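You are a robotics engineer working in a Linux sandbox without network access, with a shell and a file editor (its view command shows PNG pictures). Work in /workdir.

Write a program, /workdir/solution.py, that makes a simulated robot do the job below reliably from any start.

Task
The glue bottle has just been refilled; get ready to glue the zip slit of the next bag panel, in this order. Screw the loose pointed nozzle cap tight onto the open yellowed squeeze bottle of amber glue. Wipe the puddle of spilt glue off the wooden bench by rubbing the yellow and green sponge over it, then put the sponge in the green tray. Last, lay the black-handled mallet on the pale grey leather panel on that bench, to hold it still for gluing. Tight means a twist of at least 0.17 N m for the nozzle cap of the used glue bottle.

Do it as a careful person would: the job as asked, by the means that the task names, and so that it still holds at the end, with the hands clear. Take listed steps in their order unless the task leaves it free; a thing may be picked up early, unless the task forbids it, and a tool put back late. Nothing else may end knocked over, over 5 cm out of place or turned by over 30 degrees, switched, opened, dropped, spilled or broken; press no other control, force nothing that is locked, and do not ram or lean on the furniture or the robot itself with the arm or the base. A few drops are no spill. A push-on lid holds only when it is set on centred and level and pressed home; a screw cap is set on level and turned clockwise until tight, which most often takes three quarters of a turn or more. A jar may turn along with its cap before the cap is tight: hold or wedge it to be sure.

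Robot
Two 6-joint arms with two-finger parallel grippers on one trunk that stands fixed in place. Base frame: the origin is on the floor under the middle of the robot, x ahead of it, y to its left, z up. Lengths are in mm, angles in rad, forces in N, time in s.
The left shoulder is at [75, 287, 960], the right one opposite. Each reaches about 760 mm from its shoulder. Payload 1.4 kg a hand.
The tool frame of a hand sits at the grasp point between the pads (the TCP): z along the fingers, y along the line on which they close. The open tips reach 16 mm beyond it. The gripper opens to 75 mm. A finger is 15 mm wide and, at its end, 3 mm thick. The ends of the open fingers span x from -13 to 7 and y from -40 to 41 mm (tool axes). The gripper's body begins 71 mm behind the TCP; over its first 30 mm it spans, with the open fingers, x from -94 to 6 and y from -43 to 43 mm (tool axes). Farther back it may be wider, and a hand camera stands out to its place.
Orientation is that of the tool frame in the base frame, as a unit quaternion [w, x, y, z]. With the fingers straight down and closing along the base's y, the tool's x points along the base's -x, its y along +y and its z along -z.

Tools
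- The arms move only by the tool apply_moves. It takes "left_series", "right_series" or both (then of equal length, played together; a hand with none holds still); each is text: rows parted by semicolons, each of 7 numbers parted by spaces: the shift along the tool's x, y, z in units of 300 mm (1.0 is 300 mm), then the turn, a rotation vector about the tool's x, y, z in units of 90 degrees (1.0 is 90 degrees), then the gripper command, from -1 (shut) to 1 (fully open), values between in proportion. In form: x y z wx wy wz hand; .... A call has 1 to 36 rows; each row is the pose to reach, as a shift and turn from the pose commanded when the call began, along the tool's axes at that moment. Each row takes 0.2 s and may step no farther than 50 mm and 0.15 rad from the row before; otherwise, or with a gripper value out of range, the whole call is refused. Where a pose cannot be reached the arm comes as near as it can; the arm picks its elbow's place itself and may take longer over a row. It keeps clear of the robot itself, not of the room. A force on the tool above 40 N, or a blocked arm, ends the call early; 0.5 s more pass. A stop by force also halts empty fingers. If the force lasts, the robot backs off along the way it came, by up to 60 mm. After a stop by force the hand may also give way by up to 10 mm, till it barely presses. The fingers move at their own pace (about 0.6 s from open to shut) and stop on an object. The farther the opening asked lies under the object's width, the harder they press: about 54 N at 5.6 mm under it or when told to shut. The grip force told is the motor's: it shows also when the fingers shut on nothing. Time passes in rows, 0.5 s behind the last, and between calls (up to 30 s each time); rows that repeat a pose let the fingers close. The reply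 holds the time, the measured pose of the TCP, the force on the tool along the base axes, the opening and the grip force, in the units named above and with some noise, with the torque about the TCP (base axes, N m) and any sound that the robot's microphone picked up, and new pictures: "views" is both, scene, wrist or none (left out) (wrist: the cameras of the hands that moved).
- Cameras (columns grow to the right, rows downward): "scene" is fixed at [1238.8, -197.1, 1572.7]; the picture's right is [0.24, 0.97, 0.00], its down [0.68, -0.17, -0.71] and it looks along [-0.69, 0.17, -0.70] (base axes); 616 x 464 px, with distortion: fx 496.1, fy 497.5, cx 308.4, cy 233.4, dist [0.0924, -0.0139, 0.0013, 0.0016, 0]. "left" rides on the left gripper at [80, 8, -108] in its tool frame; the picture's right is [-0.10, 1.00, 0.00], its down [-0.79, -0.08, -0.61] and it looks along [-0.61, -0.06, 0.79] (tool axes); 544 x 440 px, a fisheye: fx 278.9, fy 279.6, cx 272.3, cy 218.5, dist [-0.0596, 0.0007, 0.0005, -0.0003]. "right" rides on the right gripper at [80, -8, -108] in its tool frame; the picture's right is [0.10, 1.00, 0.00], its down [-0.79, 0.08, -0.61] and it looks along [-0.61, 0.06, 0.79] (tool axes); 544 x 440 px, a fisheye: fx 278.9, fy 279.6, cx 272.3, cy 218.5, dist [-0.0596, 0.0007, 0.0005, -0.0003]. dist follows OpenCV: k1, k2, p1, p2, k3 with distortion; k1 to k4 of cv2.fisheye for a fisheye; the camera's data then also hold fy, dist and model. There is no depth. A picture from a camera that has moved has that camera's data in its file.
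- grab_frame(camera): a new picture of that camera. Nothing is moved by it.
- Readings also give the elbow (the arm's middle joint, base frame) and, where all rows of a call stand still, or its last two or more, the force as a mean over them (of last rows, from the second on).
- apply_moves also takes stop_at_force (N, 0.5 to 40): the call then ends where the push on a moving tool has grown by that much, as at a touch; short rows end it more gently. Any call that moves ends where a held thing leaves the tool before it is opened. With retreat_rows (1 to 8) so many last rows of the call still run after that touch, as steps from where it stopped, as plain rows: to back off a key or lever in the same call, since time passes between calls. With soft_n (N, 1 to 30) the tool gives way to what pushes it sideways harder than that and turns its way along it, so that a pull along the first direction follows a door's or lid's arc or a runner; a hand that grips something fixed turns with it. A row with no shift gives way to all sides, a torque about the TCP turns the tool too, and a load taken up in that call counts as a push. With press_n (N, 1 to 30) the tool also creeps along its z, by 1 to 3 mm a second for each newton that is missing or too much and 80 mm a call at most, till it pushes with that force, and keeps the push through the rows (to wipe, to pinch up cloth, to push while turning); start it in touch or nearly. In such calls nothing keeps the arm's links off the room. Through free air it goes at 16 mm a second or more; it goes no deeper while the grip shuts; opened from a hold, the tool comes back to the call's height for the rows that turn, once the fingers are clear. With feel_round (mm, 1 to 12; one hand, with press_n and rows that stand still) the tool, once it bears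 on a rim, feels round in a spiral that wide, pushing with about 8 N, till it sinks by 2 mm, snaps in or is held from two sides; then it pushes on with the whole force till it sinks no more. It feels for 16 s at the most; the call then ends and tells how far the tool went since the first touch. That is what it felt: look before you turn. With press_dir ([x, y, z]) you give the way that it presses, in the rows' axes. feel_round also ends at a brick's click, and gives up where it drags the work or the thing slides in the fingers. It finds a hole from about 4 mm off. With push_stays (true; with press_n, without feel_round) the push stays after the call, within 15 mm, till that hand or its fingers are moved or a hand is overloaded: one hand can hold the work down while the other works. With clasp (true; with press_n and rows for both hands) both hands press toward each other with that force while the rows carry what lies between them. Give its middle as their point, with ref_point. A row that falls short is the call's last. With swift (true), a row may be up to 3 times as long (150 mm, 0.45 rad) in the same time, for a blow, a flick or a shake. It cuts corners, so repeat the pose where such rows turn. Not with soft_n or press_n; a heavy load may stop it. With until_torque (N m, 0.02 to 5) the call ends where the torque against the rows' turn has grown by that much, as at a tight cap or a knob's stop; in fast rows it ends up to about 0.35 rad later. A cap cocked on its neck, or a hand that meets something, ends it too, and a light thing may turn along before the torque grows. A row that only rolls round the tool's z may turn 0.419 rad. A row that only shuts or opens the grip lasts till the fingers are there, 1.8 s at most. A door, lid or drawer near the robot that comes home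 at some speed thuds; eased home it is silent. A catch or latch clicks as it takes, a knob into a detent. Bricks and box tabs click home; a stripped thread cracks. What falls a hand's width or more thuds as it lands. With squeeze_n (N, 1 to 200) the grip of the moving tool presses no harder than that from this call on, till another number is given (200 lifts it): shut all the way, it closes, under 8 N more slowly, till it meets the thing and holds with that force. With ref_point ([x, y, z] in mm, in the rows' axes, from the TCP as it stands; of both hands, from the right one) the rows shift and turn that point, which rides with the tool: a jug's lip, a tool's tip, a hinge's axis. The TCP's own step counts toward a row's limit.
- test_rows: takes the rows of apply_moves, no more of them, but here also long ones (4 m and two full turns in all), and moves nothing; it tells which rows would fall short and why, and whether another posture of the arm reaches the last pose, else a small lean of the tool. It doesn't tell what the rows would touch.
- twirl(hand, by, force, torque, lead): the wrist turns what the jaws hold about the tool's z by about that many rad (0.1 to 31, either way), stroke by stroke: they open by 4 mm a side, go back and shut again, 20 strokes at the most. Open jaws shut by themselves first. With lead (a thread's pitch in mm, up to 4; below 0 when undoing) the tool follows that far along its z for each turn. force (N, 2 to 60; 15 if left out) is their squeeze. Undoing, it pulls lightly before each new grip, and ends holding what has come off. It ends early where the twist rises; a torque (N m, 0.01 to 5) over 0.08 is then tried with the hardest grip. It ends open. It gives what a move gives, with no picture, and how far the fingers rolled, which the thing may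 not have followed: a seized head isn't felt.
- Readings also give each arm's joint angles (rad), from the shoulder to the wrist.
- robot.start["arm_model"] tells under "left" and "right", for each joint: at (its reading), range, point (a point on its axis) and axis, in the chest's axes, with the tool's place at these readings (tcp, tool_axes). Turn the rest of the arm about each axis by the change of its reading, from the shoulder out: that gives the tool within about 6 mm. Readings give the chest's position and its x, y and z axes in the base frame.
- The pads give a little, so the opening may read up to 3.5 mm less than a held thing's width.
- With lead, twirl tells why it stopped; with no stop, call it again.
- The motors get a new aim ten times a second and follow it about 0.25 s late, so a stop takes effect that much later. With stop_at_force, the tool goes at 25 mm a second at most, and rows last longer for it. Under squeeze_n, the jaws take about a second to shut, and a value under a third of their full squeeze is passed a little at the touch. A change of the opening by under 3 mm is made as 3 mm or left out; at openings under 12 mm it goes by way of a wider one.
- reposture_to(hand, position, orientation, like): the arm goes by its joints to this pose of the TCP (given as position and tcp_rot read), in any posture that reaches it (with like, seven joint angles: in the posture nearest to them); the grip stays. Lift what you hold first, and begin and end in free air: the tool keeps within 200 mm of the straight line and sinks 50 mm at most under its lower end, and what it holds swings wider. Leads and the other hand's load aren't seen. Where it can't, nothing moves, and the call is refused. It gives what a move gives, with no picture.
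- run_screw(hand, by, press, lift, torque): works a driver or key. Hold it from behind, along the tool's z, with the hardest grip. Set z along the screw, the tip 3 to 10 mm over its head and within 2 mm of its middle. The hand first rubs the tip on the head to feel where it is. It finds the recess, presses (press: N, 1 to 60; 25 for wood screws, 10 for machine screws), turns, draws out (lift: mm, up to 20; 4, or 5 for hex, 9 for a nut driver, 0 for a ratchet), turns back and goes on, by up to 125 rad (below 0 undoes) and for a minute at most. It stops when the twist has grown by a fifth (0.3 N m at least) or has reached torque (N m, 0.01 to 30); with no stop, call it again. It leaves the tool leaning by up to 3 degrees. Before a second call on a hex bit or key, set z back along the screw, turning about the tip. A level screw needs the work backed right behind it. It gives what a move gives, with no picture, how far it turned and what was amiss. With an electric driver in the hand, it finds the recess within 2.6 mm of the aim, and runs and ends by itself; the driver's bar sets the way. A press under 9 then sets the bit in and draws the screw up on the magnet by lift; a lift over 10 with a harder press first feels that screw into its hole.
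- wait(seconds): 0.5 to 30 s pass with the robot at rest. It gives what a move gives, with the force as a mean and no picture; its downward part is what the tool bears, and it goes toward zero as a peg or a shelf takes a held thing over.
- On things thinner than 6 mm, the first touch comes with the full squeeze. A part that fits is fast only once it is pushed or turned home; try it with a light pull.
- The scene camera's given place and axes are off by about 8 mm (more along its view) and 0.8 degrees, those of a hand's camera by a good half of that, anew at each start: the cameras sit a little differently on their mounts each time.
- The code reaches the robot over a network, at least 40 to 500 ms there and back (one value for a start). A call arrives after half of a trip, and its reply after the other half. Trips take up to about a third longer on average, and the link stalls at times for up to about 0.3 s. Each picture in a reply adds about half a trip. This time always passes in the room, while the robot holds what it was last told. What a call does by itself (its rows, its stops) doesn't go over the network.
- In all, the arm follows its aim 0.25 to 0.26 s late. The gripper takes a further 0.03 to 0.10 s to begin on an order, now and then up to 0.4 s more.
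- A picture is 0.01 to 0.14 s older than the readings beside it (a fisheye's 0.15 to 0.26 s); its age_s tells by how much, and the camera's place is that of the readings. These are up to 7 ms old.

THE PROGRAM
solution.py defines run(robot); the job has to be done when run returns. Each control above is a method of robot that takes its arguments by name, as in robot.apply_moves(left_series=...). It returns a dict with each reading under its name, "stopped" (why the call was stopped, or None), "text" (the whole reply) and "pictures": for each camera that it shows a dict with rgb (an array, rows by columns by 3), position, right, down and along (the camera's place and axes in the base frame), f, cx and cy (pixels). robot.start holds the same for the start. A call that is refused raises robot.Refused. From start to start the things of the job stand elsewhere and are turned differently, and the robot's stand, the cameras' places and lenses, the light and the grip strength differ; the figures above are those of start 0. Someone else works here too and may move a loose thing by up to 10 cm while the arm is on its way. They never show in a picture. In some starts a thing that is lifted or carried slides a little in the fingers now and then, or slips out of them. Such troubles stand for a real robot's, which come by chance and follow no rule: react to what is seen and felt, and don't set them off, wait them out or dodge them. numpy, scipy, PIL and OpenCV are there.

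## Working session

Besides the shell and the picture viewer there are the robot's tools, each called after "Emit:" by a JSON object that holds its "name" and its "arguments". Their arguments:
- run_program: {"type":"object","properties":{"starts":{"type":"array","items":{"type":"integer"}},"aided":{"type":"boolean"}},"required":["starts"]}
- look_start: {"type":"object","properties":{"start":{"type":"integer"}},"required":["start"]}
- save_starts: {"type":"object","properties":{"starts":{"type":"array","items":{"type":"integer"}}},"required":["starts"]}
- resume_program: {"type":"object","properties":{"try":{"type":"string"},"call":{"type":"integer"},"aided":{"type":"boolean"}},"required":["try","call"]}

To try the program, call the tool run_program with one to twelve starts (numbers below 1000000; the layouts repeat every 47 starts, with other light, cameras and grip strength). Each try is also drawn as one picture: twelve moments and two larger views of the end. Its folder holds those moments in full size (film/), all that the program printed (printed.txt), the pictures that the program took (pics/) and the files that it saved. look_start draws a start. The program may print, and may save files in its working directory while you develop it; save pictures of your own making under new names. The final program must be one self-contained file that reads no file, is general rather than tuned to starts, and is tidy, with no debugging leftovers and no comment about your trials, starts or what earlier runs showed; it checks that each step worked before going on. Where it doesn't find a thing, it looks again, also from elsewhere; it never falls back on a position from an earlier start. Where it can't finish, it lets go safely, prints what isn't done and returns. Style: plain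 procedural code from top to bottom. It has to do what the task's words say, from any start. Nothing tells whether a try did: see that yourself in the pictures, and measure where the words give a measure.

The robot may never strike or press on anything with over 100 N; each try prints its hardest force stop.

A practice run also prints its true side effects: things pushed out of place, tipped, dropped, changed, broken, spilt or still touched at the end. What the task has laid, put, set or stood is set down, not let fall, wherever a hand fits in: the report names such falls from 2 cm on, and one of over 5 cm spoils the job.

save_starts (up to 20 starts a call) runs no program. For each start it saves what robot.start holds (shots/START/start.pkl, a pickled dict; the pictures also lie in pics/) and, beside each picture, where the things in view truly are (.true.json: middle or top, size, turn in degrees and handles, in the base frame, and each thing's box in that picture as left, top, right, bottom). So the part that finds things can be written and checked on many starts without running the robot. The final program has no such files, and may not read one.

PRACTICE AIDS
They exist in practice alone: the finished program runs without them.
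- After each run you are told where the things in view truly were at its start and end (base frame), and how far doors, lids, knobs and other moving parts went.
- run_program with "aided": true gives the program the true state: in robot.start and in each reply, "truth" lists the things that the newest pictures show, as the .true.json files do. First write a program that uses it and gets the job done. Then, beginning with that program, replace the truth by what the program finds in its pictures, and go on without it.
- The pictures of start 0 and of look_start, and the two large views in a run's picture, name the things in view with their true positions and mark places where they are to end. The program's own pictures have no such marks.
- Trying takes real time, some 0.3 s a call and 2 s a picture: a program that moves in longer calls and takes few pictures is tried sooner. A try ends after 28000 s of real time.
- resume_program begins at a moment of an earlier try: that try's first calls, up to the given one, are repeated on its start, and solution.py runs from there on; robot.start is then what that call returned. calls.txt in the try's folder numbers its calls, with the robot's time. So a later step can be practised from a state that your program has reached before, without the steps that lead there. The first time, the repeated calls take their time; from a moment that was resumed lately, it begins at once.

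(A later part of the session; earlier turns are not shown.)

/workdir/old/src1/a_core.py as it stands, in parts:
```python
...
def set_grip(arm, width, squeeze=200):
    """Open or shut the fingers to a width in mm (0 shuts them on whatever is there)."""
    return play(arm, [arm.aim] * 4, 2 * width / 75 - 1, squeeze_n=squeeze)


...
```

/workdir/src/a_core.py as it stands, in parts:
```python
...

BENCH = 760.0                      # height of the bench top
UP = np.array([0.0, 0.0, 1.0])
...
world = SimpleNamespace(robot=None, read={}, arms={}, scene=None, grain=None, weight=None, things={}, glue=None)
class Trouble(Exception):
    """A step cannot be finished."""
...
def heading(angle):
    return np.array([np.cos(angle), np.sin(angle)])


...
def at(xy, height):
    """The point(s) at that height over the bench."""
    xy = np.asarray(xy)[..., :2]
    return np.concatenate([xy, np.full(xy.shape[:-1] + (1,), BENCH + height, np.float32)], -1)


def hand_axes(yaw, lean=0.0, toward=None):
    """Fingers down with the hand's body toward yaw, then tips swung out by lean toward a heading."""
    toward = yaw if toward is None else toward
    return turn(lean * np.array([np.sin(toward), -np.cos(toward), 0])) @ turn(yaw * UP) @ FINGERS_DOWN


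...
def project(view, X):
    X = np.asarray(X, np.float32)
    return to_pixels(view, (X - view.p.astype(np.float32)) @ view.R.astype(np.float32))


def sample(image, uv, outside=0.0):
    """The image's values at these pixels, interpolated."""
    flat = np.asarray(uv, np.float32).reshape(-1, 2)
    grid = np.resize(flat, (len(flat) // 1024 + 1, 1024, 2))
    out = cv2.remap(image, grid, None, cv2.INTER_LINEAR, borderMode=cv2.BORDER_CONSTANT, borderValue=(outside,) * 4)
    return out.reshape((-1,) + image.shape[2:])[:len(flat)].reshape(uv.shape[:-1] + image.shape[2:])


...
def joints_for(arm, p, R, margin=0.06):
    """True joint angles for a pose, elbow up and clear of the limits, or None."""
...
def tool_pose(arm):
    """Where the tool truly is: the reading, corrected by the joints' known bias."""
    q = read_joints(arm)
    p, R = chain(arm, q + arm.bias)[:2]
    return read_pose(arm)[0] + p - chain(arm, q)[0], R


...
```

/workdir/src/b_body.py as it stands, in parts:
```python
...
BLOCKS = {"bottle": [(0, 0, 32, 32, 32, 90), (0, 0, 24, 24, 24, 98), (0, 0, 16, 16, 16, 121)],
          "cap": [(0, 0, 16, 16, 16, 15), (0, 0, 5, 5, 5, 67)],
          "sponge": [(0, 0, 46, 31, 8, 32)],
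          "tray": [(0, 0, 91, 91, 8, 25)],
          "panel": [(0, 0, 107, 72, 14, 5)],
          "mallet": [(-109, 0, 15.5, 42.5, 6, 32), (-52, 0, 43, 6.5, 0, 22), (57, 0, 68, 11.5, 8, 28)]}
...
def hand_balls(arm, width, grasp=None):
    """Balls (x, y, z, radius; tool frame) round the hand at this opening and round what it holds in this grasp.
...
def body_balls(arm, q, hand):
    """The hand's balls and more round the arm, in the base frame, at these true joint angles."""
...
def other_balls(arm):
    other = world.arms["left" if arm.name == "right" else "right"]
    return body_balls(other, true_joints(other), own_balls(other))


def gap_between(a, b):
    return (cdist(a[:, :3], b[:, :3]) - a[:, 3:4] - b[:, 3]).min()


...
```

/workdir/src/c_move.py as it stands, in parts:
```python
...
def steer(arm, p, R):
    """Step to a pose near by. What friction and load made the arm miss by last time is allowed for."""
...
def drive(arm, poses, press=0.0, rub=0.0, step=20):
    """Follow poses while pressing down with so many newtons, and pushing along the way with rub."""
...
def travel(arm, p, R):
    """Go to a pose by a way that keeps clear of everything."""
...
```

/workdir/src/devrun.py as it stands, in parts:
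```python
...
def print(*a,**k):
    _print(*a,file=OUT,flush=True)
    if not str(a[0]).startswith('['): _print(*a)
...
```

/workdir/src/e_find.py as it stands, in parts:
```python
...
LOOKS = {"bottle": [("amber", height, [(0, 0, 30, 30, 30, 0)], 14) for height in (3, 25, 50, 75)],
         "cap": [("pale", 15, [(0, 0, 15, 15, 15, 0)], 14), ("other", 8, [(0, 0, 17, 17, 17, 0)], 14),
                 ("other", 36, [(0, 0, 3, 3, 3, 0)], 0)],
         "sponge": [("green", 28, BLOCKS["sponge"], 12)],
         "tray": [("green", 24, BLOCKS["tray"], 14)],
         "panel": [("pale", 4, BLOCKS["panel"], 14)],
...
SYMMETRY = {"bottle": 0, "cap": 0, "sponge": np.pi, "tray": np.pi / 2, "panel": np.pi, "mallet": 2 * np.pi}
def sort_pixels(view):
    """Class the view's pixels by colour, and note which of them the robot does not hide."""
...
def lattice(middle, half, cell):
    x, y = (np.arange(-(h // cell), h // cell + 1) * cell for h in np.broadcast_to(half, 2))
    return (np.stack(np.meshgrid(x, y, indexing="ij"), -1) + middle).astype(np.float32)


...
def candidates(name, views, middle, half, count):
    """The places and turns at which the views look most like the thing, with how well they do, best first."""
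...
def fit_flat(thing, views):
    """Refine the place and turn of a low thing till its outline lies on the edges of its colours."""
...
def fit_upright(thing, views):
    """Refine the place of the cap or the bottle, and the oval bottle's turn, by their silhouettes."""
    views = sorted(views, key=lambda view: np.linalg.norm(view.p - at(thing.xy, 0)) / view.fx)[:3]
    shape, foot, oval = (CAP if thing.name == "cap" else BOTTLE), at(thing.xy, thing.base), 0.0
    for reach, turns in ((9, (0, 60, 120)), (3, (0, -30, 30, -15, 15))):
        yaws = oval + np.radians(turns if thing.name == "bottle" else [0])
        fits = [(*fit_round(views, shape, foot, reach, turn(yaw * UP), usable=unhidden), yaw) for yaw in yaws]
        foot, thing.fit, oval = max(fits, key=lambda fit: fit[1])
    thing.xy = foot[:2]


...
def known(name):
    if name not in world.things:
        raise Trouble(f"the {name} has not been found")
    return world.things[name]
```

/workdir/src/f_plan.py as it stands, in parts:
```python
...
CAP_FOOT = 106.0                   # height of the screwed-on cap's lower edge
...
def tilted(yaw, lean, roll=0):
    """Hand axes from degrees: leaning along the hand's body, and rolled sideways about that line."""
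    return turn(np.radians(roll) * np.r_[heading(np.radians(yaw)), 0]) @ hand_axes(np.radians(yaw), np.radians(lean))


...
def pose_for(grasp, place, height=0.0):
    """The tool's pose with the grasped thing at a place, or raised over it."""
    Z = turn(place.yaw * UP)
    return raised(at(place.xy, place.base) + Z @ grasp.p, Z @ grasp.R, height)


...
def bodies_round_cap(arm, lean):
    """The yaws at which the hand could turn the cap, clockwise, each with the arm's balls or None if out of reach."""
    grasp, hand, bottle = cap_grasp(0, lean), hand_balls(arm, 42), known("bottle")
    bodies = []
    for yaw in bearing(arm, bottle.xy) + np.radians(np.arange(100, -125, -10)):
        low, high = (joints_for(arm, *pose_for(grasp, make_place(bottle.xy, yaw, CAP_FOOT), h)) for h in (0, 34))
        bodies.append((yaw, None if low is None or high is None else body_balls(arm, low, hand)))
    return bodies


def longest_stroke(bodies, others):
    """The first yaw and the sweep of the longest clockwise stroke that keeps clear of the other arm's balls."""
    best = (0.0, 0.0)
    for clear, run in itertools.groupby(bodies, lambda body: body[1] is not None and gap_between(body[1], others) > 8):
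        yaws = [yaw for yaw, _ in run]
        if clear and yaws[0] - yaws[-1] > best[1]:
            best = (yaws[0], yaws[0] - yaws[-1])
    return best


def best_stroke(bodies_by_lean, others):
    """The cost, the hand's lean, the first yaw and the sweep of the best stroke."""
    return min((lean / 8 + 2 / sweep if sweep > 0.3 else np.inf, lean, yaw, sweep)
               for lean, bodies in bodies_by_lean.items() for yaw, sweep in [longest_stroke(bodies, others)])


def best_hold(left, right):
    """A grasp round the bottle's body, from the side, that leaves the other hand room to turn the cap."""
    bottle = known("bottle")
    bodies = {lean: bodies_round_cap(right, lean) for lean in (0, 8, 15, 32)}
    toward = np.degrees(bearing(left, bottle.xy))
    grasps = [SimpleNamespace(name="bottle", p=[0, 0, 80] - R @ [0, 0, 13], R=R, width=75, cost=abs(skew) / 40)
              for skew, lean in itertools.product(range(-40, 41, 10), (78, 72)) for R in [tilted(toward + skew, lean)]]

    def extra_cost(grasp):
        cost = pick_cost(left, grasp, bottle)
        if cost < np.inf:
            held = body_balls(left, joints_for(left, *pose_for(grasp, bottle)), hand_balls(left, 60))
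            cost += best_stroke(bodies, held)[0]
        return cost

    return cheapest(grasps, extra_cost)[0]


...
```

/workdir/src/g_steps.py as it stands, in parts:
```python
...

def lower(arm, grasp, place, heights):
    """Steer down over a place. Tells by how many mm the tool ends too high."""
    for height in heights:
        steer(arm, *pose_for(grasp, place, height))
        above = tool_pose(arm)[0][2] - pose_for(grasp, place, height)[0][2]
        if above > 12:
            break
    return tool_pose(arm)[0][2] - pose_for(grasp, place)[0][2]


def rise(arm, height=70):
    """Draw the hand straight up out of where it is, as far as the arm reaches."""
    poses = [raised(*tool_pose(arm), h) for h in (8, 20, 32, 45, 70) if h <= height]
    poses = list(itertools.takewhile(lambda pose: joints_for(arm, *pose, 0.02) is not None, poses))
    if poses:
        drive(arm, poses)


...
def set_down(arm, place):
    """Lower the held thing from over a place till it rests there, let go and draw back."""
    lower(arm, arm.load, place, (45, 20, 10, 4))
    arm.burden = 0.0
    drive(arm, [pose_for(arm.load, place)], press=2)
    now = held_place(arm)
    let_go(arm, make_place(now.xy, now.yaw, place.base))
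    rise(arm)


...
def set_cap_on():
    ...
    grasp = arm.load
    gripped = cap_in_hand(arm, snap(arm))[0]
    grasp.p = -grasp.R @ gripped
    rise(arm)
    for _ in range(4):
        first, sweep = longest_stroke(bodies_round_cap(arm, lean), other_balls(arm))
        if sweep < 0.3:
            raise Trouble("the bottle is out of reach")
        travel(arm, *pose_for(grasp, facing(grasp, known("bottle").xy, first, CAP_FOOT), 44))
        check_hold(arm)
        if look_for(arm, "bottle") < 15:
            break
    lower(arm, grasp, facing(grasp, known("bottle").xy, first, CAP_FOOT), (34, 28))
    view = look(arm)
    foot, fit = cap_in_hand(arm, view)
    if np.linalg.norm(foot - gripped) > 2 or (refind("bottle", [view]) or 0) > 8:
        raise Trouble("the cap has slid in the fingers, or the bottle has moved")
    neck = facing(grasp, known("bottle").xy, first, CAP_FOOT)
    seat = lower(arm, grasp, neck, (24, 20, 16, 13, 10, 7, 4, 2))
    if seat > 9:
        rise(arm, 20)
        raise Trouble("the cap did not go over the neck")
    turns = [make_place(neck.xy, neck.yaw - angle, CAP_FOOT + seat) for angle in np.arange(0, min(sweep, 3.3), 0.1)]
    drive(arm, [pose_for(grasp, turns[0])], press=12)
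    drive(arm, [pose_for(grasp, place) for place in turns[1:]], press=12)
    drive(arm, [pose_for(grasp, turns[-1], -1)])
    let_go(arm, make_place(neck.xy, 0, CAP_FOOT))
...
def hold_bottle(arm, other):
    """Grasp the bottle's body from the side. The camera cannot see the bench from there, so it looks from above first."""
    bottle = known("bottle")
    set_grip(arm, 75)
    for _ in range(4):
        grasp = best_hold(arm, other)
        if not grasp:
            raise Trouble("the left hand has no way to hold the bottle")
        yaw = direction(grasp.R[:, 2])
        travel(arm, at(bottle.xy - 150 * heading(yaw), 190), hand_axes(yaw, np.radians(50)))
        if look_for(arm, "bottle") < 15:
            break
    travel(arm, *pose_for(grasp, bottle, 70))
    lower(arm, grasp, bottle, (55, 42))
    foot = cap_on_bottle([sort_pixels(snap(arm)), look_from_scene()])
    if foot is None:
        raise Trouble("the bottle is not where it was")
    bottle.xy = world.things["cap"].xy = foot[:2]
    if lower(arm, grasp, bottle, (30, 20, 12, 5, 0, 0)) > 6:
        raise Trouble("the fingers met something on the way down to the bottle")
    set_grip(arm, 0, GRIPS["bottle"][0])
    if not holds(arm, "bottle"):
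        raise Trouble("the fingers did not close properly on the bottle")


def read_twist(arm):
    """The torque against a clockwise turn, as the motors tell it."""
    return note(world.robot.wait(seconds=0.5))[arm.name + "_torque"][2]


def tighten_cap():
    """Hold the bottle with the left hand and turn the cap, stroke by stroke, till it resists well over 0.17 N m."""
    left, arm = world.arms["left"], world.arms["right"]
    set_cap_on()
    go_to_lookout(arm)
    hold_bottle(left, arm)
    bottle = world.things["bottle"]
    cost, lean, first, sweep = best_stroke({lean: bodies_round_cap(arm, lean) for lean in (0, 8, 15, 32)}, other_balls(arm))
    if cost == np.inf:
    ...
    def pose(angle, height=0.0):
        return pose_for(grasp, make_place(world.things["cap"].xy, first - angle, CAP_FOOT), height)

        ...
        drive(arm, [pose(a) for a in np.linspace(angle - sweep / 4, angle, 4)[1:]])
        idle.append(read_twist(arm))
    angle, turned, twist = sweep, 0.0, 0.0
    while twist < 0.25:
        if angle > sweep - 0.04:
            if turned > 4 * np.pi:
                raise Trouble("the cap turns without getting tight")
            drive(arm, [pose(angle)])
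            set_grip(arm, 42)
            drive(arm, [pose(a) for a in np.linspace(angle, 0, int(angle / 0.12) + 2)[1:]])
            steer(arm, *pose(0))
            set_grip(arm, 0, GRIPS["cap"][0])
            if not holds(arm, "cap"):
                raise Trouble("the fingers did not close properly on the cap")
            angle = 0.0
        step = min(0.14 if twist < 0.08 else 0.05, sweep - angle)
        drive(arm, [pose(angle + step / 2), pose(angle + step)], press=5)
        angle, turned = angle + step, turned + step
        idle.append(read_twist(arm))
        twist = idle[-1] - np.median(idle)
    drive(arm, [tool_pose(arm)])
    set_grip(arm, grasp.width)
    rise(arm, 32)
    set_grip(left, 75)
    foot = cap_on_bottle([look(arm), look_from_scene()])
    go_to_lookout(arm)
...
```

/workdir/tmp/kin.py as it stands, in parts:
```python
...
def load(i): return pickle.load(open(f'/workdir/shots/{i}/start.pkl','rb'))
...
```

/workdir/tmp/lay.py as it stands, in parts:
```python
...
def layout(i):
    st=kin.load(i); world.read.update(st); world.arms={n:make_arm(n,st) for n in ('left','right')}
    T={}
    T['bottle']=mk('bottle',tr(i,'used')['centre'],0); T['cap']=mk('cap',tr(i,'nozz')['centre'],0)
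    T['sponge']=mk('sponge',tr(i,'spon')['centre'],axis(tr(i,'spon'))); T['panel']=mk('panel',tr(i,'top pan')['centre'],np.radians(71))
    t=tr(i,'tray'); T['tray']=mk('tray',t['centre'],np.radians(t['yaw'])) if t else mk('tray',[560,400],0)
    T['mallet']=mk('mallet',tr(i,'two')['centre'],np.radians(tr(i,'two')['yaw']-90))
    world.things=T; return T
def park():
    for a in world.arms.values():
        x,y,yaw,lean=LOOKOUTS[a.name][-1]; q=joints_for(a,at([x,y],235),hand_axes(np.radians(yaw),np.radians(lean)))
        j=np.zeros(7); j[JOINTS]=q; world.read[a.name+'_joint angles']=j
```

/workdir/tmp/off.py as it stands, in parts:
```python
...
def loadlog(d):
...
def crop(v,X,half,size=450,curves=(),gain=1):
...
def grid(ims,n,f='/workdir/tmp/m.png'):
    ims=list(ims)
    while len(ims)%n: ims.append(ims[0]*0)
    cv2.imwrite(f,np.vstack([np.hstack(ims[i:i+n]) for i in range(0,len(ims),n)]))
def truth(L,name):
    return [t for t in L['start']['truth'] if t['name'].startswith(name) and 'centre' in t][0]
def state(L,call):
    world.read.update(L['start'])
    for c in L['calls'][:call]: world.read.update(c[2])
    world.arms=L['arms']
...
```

```bash
cd /workdir && cat > tmp/sub.py <<'EOF'
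def sub(f,a,b):
    f='/workdir/src/'+f; s=open(f).read(); assert s.count(a)==1,(f,a,s.count(a)); open(f,'w').write(s.replace(a,b))
def cut(f,a,b,new):
    f='/workdir/src/'+f; s=open(f).read(); i=s.index(a); j=s.index(b,i) if b else len(s); open(f,'w').write(s[:i]+new+s[j:])
EOF
python - <<'EOF'
exec(open('/workdir/tmp/sub.py').read())
sub('f_plan.py','hand_balls(arm, 42), known("bottle")','hand_balls(arm, 40), known("bottle")')
sub('f_plan.py','gap_between(body[1], others) > 8','gap_between(body[1], others) > 4')
sub('f_plan.py','''R @ [0, 0, 13], R=R, width=75, cost=abs(skew) / 40)
              for skew, lean in itertools.product(range(-40, 41, 10), (78, 72)) for R in [tilted(toward + skew, lean)]]''','''R @ [0, 0, 15], R=R, width=75, cost=abs(skew) / 40)
              for skew in range(-40, 41, 10) for R in [tilted(toward + skew, 78)]]''')
sub('f_plan.py','cost += best_stroke(bodies, held)[0]','cost += best_stroke(bodies, held + [0, 0, 0, 3.5, 0])[0]')
sub('e_find.py','''    for reach, turns in ((9, (0, 60, 120)), (3, (0, -30, 30, -15, 15))):''','''    for reach, turns in ((20, [0]), (6, (0, 60, 120)), (2.5, (0, -30, 30, -15, 15))):''')
cut('g_steps.py','def lower(','def rise(','''def lower(arm, grasp, place, heights):
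    """Steer down over a place, unless something stops the hand. Tells by how many mm the tool ends over its goal."""
    before = np.inf
    for height in heights:
        steer(arm, *pose_for(grasp, place, height))
        above = tool_pose(arm)[0][2] - pose_for(grasp, place, height)[0][2]
        if above > max(8, before + 3):
            break
        before = above
    return tool_pose(arm)[0][2] - pose_for(grasp, place)[0][2]


''')
sub('g_steps.py','''        travel(arm, at(bottle.xy - 150 * heading(yaw), 190), hand_axes(yaw, np.radians(50)))
''','''        poses = [(at(bottle.xy - back * heading(yaw), 190), hand_axes(yaw, np.radians(50))) for back in (150, 190, 230, 270)]
        travel(arm, *next((pose for pose in poses if joints_for(arm, *pose) is not None), poses[-1]))
''')
sub('g_steps.py','first, CAP_FOOT), 44))','first, CAP_FOOT), 34))')
sub('g_steps.py','first, CAP_FOOT), (34, 28))','first, CAP_FOOT), (30, 26))')
sub('g_steps.py','(24, 20, 16, 13, 10, 7, 4, 2))','(22, 18, 15, 12, 8, 4, 2))')
cut('g_steps.py','def read_twist(','def tighten_cap','''def read_twist(arm):
    """The torque against a clockwise turn, as the motors tell it."""
    return world.read[arm.name + "_torque"][2]


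''')
sub('g_steps.py','set_grip(arm, 42)','set_grip(arm, 40)')
sub('g_steps.py','''        step = min(0.14 if twist < 0.08 else 0.05, sweep - angle)
        drive(arm, [pose(angle + step / 2), pose(angle + step)], press=5)
''','''        step = min(0.3 if twist < 0.06 else 0.12 if twist < 0.15 else 0.05, sweep - angle)
        drive(arm, [pose(a) for a in np.linspace(angle, angle + step, 2 + int(step / 0.11))[1:]], press=5)
''')
sub('g_steps.py','''    lower(arm, arm.load, place, (45, 20, 10, 4))
    arm.burden = 0.0
    drive(arm, [pose_for(arm.load, place)], press=2)
''','''    if lower(arm, arm.load, place, (50, 35, 20, 10, 4, 1)) > 20:
        raise Trouble(f"the {arm.load.name} met something on the way down")
    arm.burden = 0.0
    drive(arm, [pose_for(arm.load, place)], press=1)
''')
sub('a_core.py','''BENCH = 760.0 ''','''cv2.setNumThreads(1)

BENCH = 760.0 ''')
EOF
cat > tmp/t35.py <<'EOF'
exec(open('/workdir/tmp/lay.py').read())
for i in range(47):
    T=layout(i); park(); b=T['bottle']; r=world.arms['right']; l=world.arms['left']
    s1=best_stroke({lean:bodies_round_cap(r,lean) for lean in (14,24,32)},other_balls(r))
    T['cap'].xy=b.xy; T['cap'].base=106
    g=best_hold(l,r)
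    if g is None: print(i,'NONE'); continue
    held=body_balls(l,joints_for(l,*pose_for(g,b)),hand_balls(l,60))
    s=best_stroke({lean:bodies_round_cap(r,lean) for lean in (0,8,15,32)},held)
    print('%d: %d/%.0f k%.0f %d/%.0f'%(i,s1[1],np.degrees(s1[3]),g.cost*40,s[1],np.degrees(s[3])),end=' | ',flush=True)
EOF
time python tmp/t35.py; python -c "
import numpy as np; np.show_config()" | grep -i -A3 '"blas"' | head; env | grep -i thread
```

```text
0: 24/120 k0 15/40 | 1: 14/210 k0 0/120 | 2: 14/140 k0 15/60 | 3: 14/210 k0 0/120 | 4: 14/210 k0 0/120 | 5: 14/210 k0 0/110 | 6: 14/180 k0 8/60 | 7: 14/210 k0 0/110 | 8: 14/210 k0 0/120 | 9: 14/210 k0 0/90 | 10: 14/120 k0 15/60 | 11: 14/210 k0 0/80 | 12: 14/210 k0 0/130 | 13: 14/210 k0 0/120 | 14: 14/180 k0 8/60 | 15: 14/210 k0 0/120 | 16: 14/210 k0 0/120 | 17: 14/210 k0 0/110 | 18: 14/210 k0 0/110 | 19: 14/210 k0 0/120 | 20: 14/200 k0 0/60 | 21: 14/210 k0 0/110 | 22: 14/160 k0 8/60 | 23: 14/200 k0 0/50 | 24: 14/210 k0 0/110 | 25: 14/210 k0 0/120 | 26: 14/210 k0 0/110 | 27: 24/120 k30 32/40 | 28: 14/120 k0 15/60 | 29: 14/180 k0 8/60 | 30: 14/210 k0 0/120 | 31: 14/210 k0 0/130 | 32: 14/200 k0 0/40 | 33: 14/210 k0 0/110 | 34: 14/200 k0 0/50 | 35: 14/210 k0 0/110 | 36: 14/210 k0 0/100 | 37: 14/180 k0 8/60 | 38: 14/210 k0 0/130 | 39: 14/210 k0 0/100 | 40: 14/200 k0 0/40 | 41: 14/210 k0 0/120 | 42: 14/210 k0 0/120 | 43: 14/210 k0 0/110 | 44: 14/210 k0 0/100 | 45: 14/210 k0 0/110 | 46: 14/140 k10 8/50 |     "blas": {
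      "name": "scipy-openblas",
      "found": true,
      "version": "0.3.30",
real	0m27.228s
user	0m27.144s
sys	0m0.152s
numpy/__config__.py:155: UserWarning: Install `pyyaml` for better output
  warnings.warn("Install `pyyaml` for better output", stacklevel=1)
```

```bash
cd /workdir && cat > tmp/t36.py <<'EOF'
exec(open('/workdir/tmp/off.py').read())
ims=[]
for d in ('024_start3','025_start4','025_start27'):
    L=loadlog(d); V=L['V']; state(L,len(L['calls']))
    t={x['name'][:4]:x for c in L['calls'][-40:] for x in c[2].get('truth',[]) if 'centre' in x}
    vs=V[-4:]
    for v in vs[:3]+vs[3:]: ims.append(crop(v,t['two-']['centre'],190 if v.fisheye else 80,330))
    k=[i for i,v in enumerate(V) if v.name=='left'][-1]
    for v in V[k:k+2]: ims.append(crop(v,t['spon']['centre'],190 if v.fisheye else 80,330))
grid(ims,6)
EOF
python tmp/t36.py
```

```text
(no output)
```

View /workdir/tmp/m.png

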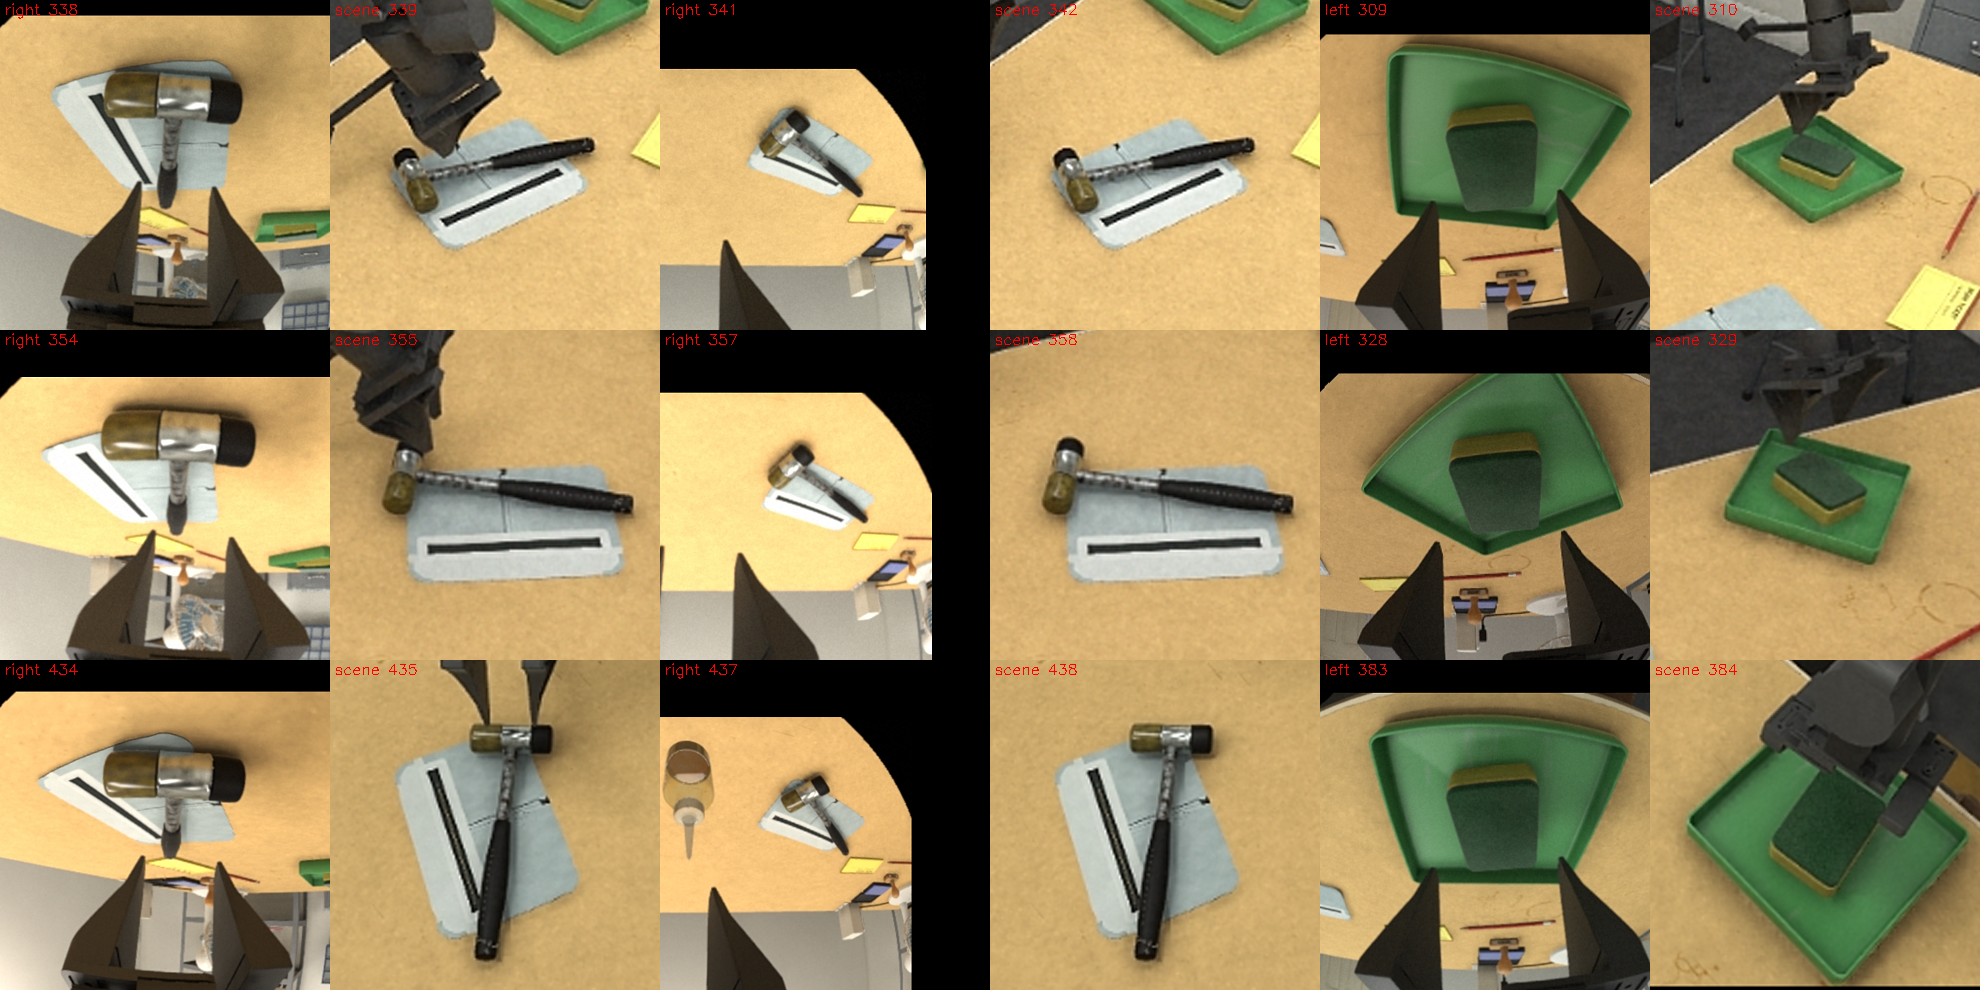

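```bash
cd /workdir && cat > tmp/t37.py <<'EOF'
exec(open('/workdir/tmp/off.py').read())
BLOCKS['s2']=BLOCKS['sponge']; LOOKS['s2']=[('shade',31,BLOCKS['sponge'],16)]; SYMMETRY['s2']=np.pi
BLOCKS['m2']=BLOCKS['mallet']; LOOKS['m2']=[('shade',15,BLOCKS['mallet'],10)]; SYMMETRY['m2']=2*np.pi
for d in ('024_start3','025_start4','025_start27'):
    L=loadlog(d); V=L['V']; state(L,len(L['calls']))
    t={x['name'][:4]:x for c in L['calls'][-40:] for x in c[2].get('truth',[]) if 'centre' in x}
    for v in V:
        sort_pixels(v); v.kinds['shade']=np.clip(-v.light*1.5-1,-1,1).astype(np.float32)
    def show(n,vs,xy,half):
        C=candidates(n,vs,np.array(xy[:2]),half,2); c=C[0]; fit_flat(c,vs); print('  ',n,[v.call for v in vs],(c.xy-xy[:2]).round(0),'%.0f'%np.degrees(c.yaw),'%.2f %.2f'%(c.score,C[1].score))
    print(d,t['two-']['yaw']-90)
    for vs in (V[-4:-2],V[-2:]):
        for n in ('mallet','m2'): show(n,vs,t['two-']['centre'],130)
        show('panel',vs,t['top ']['centre'],130)
    show('m2',V[3:9]+V[-1:][:0],truth(L,'two')['centre'],130)
    k=[i for i,v in enumerate(V) if v.name=='left'][-1]
    show('s2',V[k:k+2],t['spon']['centre'],60); show('s2',V[k+1:k+2],t['spon']['centre'],60); show('s2',V[3:9],t['spon']['centre'],60);  show('s2',V[k-2:k],t['spon']['centre'],60); show('tray',V[k:k+2],t['tray']['centre'],60)
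    print(np.percentile(sample(V[k].light,project(V[k],at(lattice(np.array(t['spon']['centre'][:2]),12,2.),31))),[10,50,90]),np.percentile(sample(V[k].light,project(V[k],at(lattice(np.array(t['spon']['centre'][:2]),60,2.),3))),[50,70,90]))
EOF
python tmp/t37.py
```

```text
Traceback (most recent call last):
  File "/workdir/tmp/t37.py", line 8, in <module>
    sort_pixels(v); v.kinds['shade']=np.clip(-v.light*1.5-1,-1,1).astype(np.float32)
    ~~~~~~~~~~~^^^
  File "/workdir/src/e_find.py", line 90, in sort_pixels
    q, hand = view.bodies[arm.name]
              ^^^^^^^^^^^
AttributeError: 'types.SimpleNamespace' object has no attribute 'bodies'
```

```bash
cd /workdir && sed -i "s/^    for v in V:$/    for v in V[2:]:/" tmp/t37.py && python tmp/t37.py
```

```text
024_start3 59.0
   mallet [338, 339] [ 2. 11.] 58 0.48 0.48
   m2 [338, 339] [-4. -1.] 59 0.40 0.30
   panel [338, 339] [-6.  8.] 71 0.72 0.55
   mallet [341, 342] [-1.  9.] 58 0.48 0.47
   m2 [341, 342] [-0.  9.] 59 0.38 0.28
   panel [341, 342] [-7.  8.] 71 0.74 0.56
   m2 [2, 4, 6, 8, 10, 12] [-2. 10.] 37 0.35 0.22
   s2 [309, 310] [-23.   7.] 3 0.33 0.23
   s2 [310] [-2.  5.] 4 0.19 0.15
   s2 [2, 4, 6, 8, 10, 12] [55. 33.] 76 0.19 0.17
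   s2 [300, 301] [ 14. -54.] 167 0.16 0.13
   tray [309, 310] [-5.  8.] 76 0.79 0.51
[-0.95 -0.88 -0.83] [-0.78 -0.4  -0.14]
025_start4 60.0
   mallet [354, 355] [-4. 16.] 60 0.47 0.43
   m2 [354, 355] [-8.  7.] 61 0.37 0.33
   panel [354, 355] [-8. 18.] 73 0.75 0.50
   mallet [357, 358] [-6. 18.] 59 0.47 0.43
   m2 [357, 358] [-4. 18.] 61 0.36 0.26
   panel [357, 358] [-10.  18.] 73 0.74 0.51
   m2 [2, 4, 6, 8, 10, 12] [-1. 22.] 49 0.36 0.21
   s2 [328, 329] [-33.   7.] 10 0.29 0.20
   s2 [329] [-9.  9.] 12 0.18 0.17
   s2 [2, 4, 6, 8, 10, 12] [52. 16.] 132 0.19 0.16
   s2 [319, 320] [-11. -53.] 41 0.15 0.14
   tray [328, 329] [-13.  10.] 42 0.81 0.55
[-0.81 -0.73 -0.68] [-0.72 -0.46 -0.15]
025_start27 47.0
   mallet [434, 435] [78. 99.] 229 0.49 0.46
   m2 [434, 435] [ 1. 12.] 48 0.39 0.31
   panel [434, 435] [-7. 13.] 72 0.72 0.55
   mallet [437, 438] [77. 99.] 229 0.52 0.50
   m2 [437, 438] [ 5. 18.] 49 0.43 0.31
   panel [437, 438] [-7. 12.] 72 0.75 0.55
   m2 [2, 4, 6, 8, 10, 12] [4. 8.] 273 0.33 0.24
   s2 [383, 384] [-24.   6.] 8 0.33 0.21
   s2 [384] [-3.  9.] 11 0.31 0.18
   s2 [2, 4, 6, 8, 10, 12] [46. 48.] 92 0.22 0.19
   s2 [374, 375] [-8.  5.] 102 0.20 0.16
   tray [383, 384] [-6. 10.] 1 0.83 0.53
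[-0.93 -0.85 -0.79] [-0.78 -0.43 -0.12]
```

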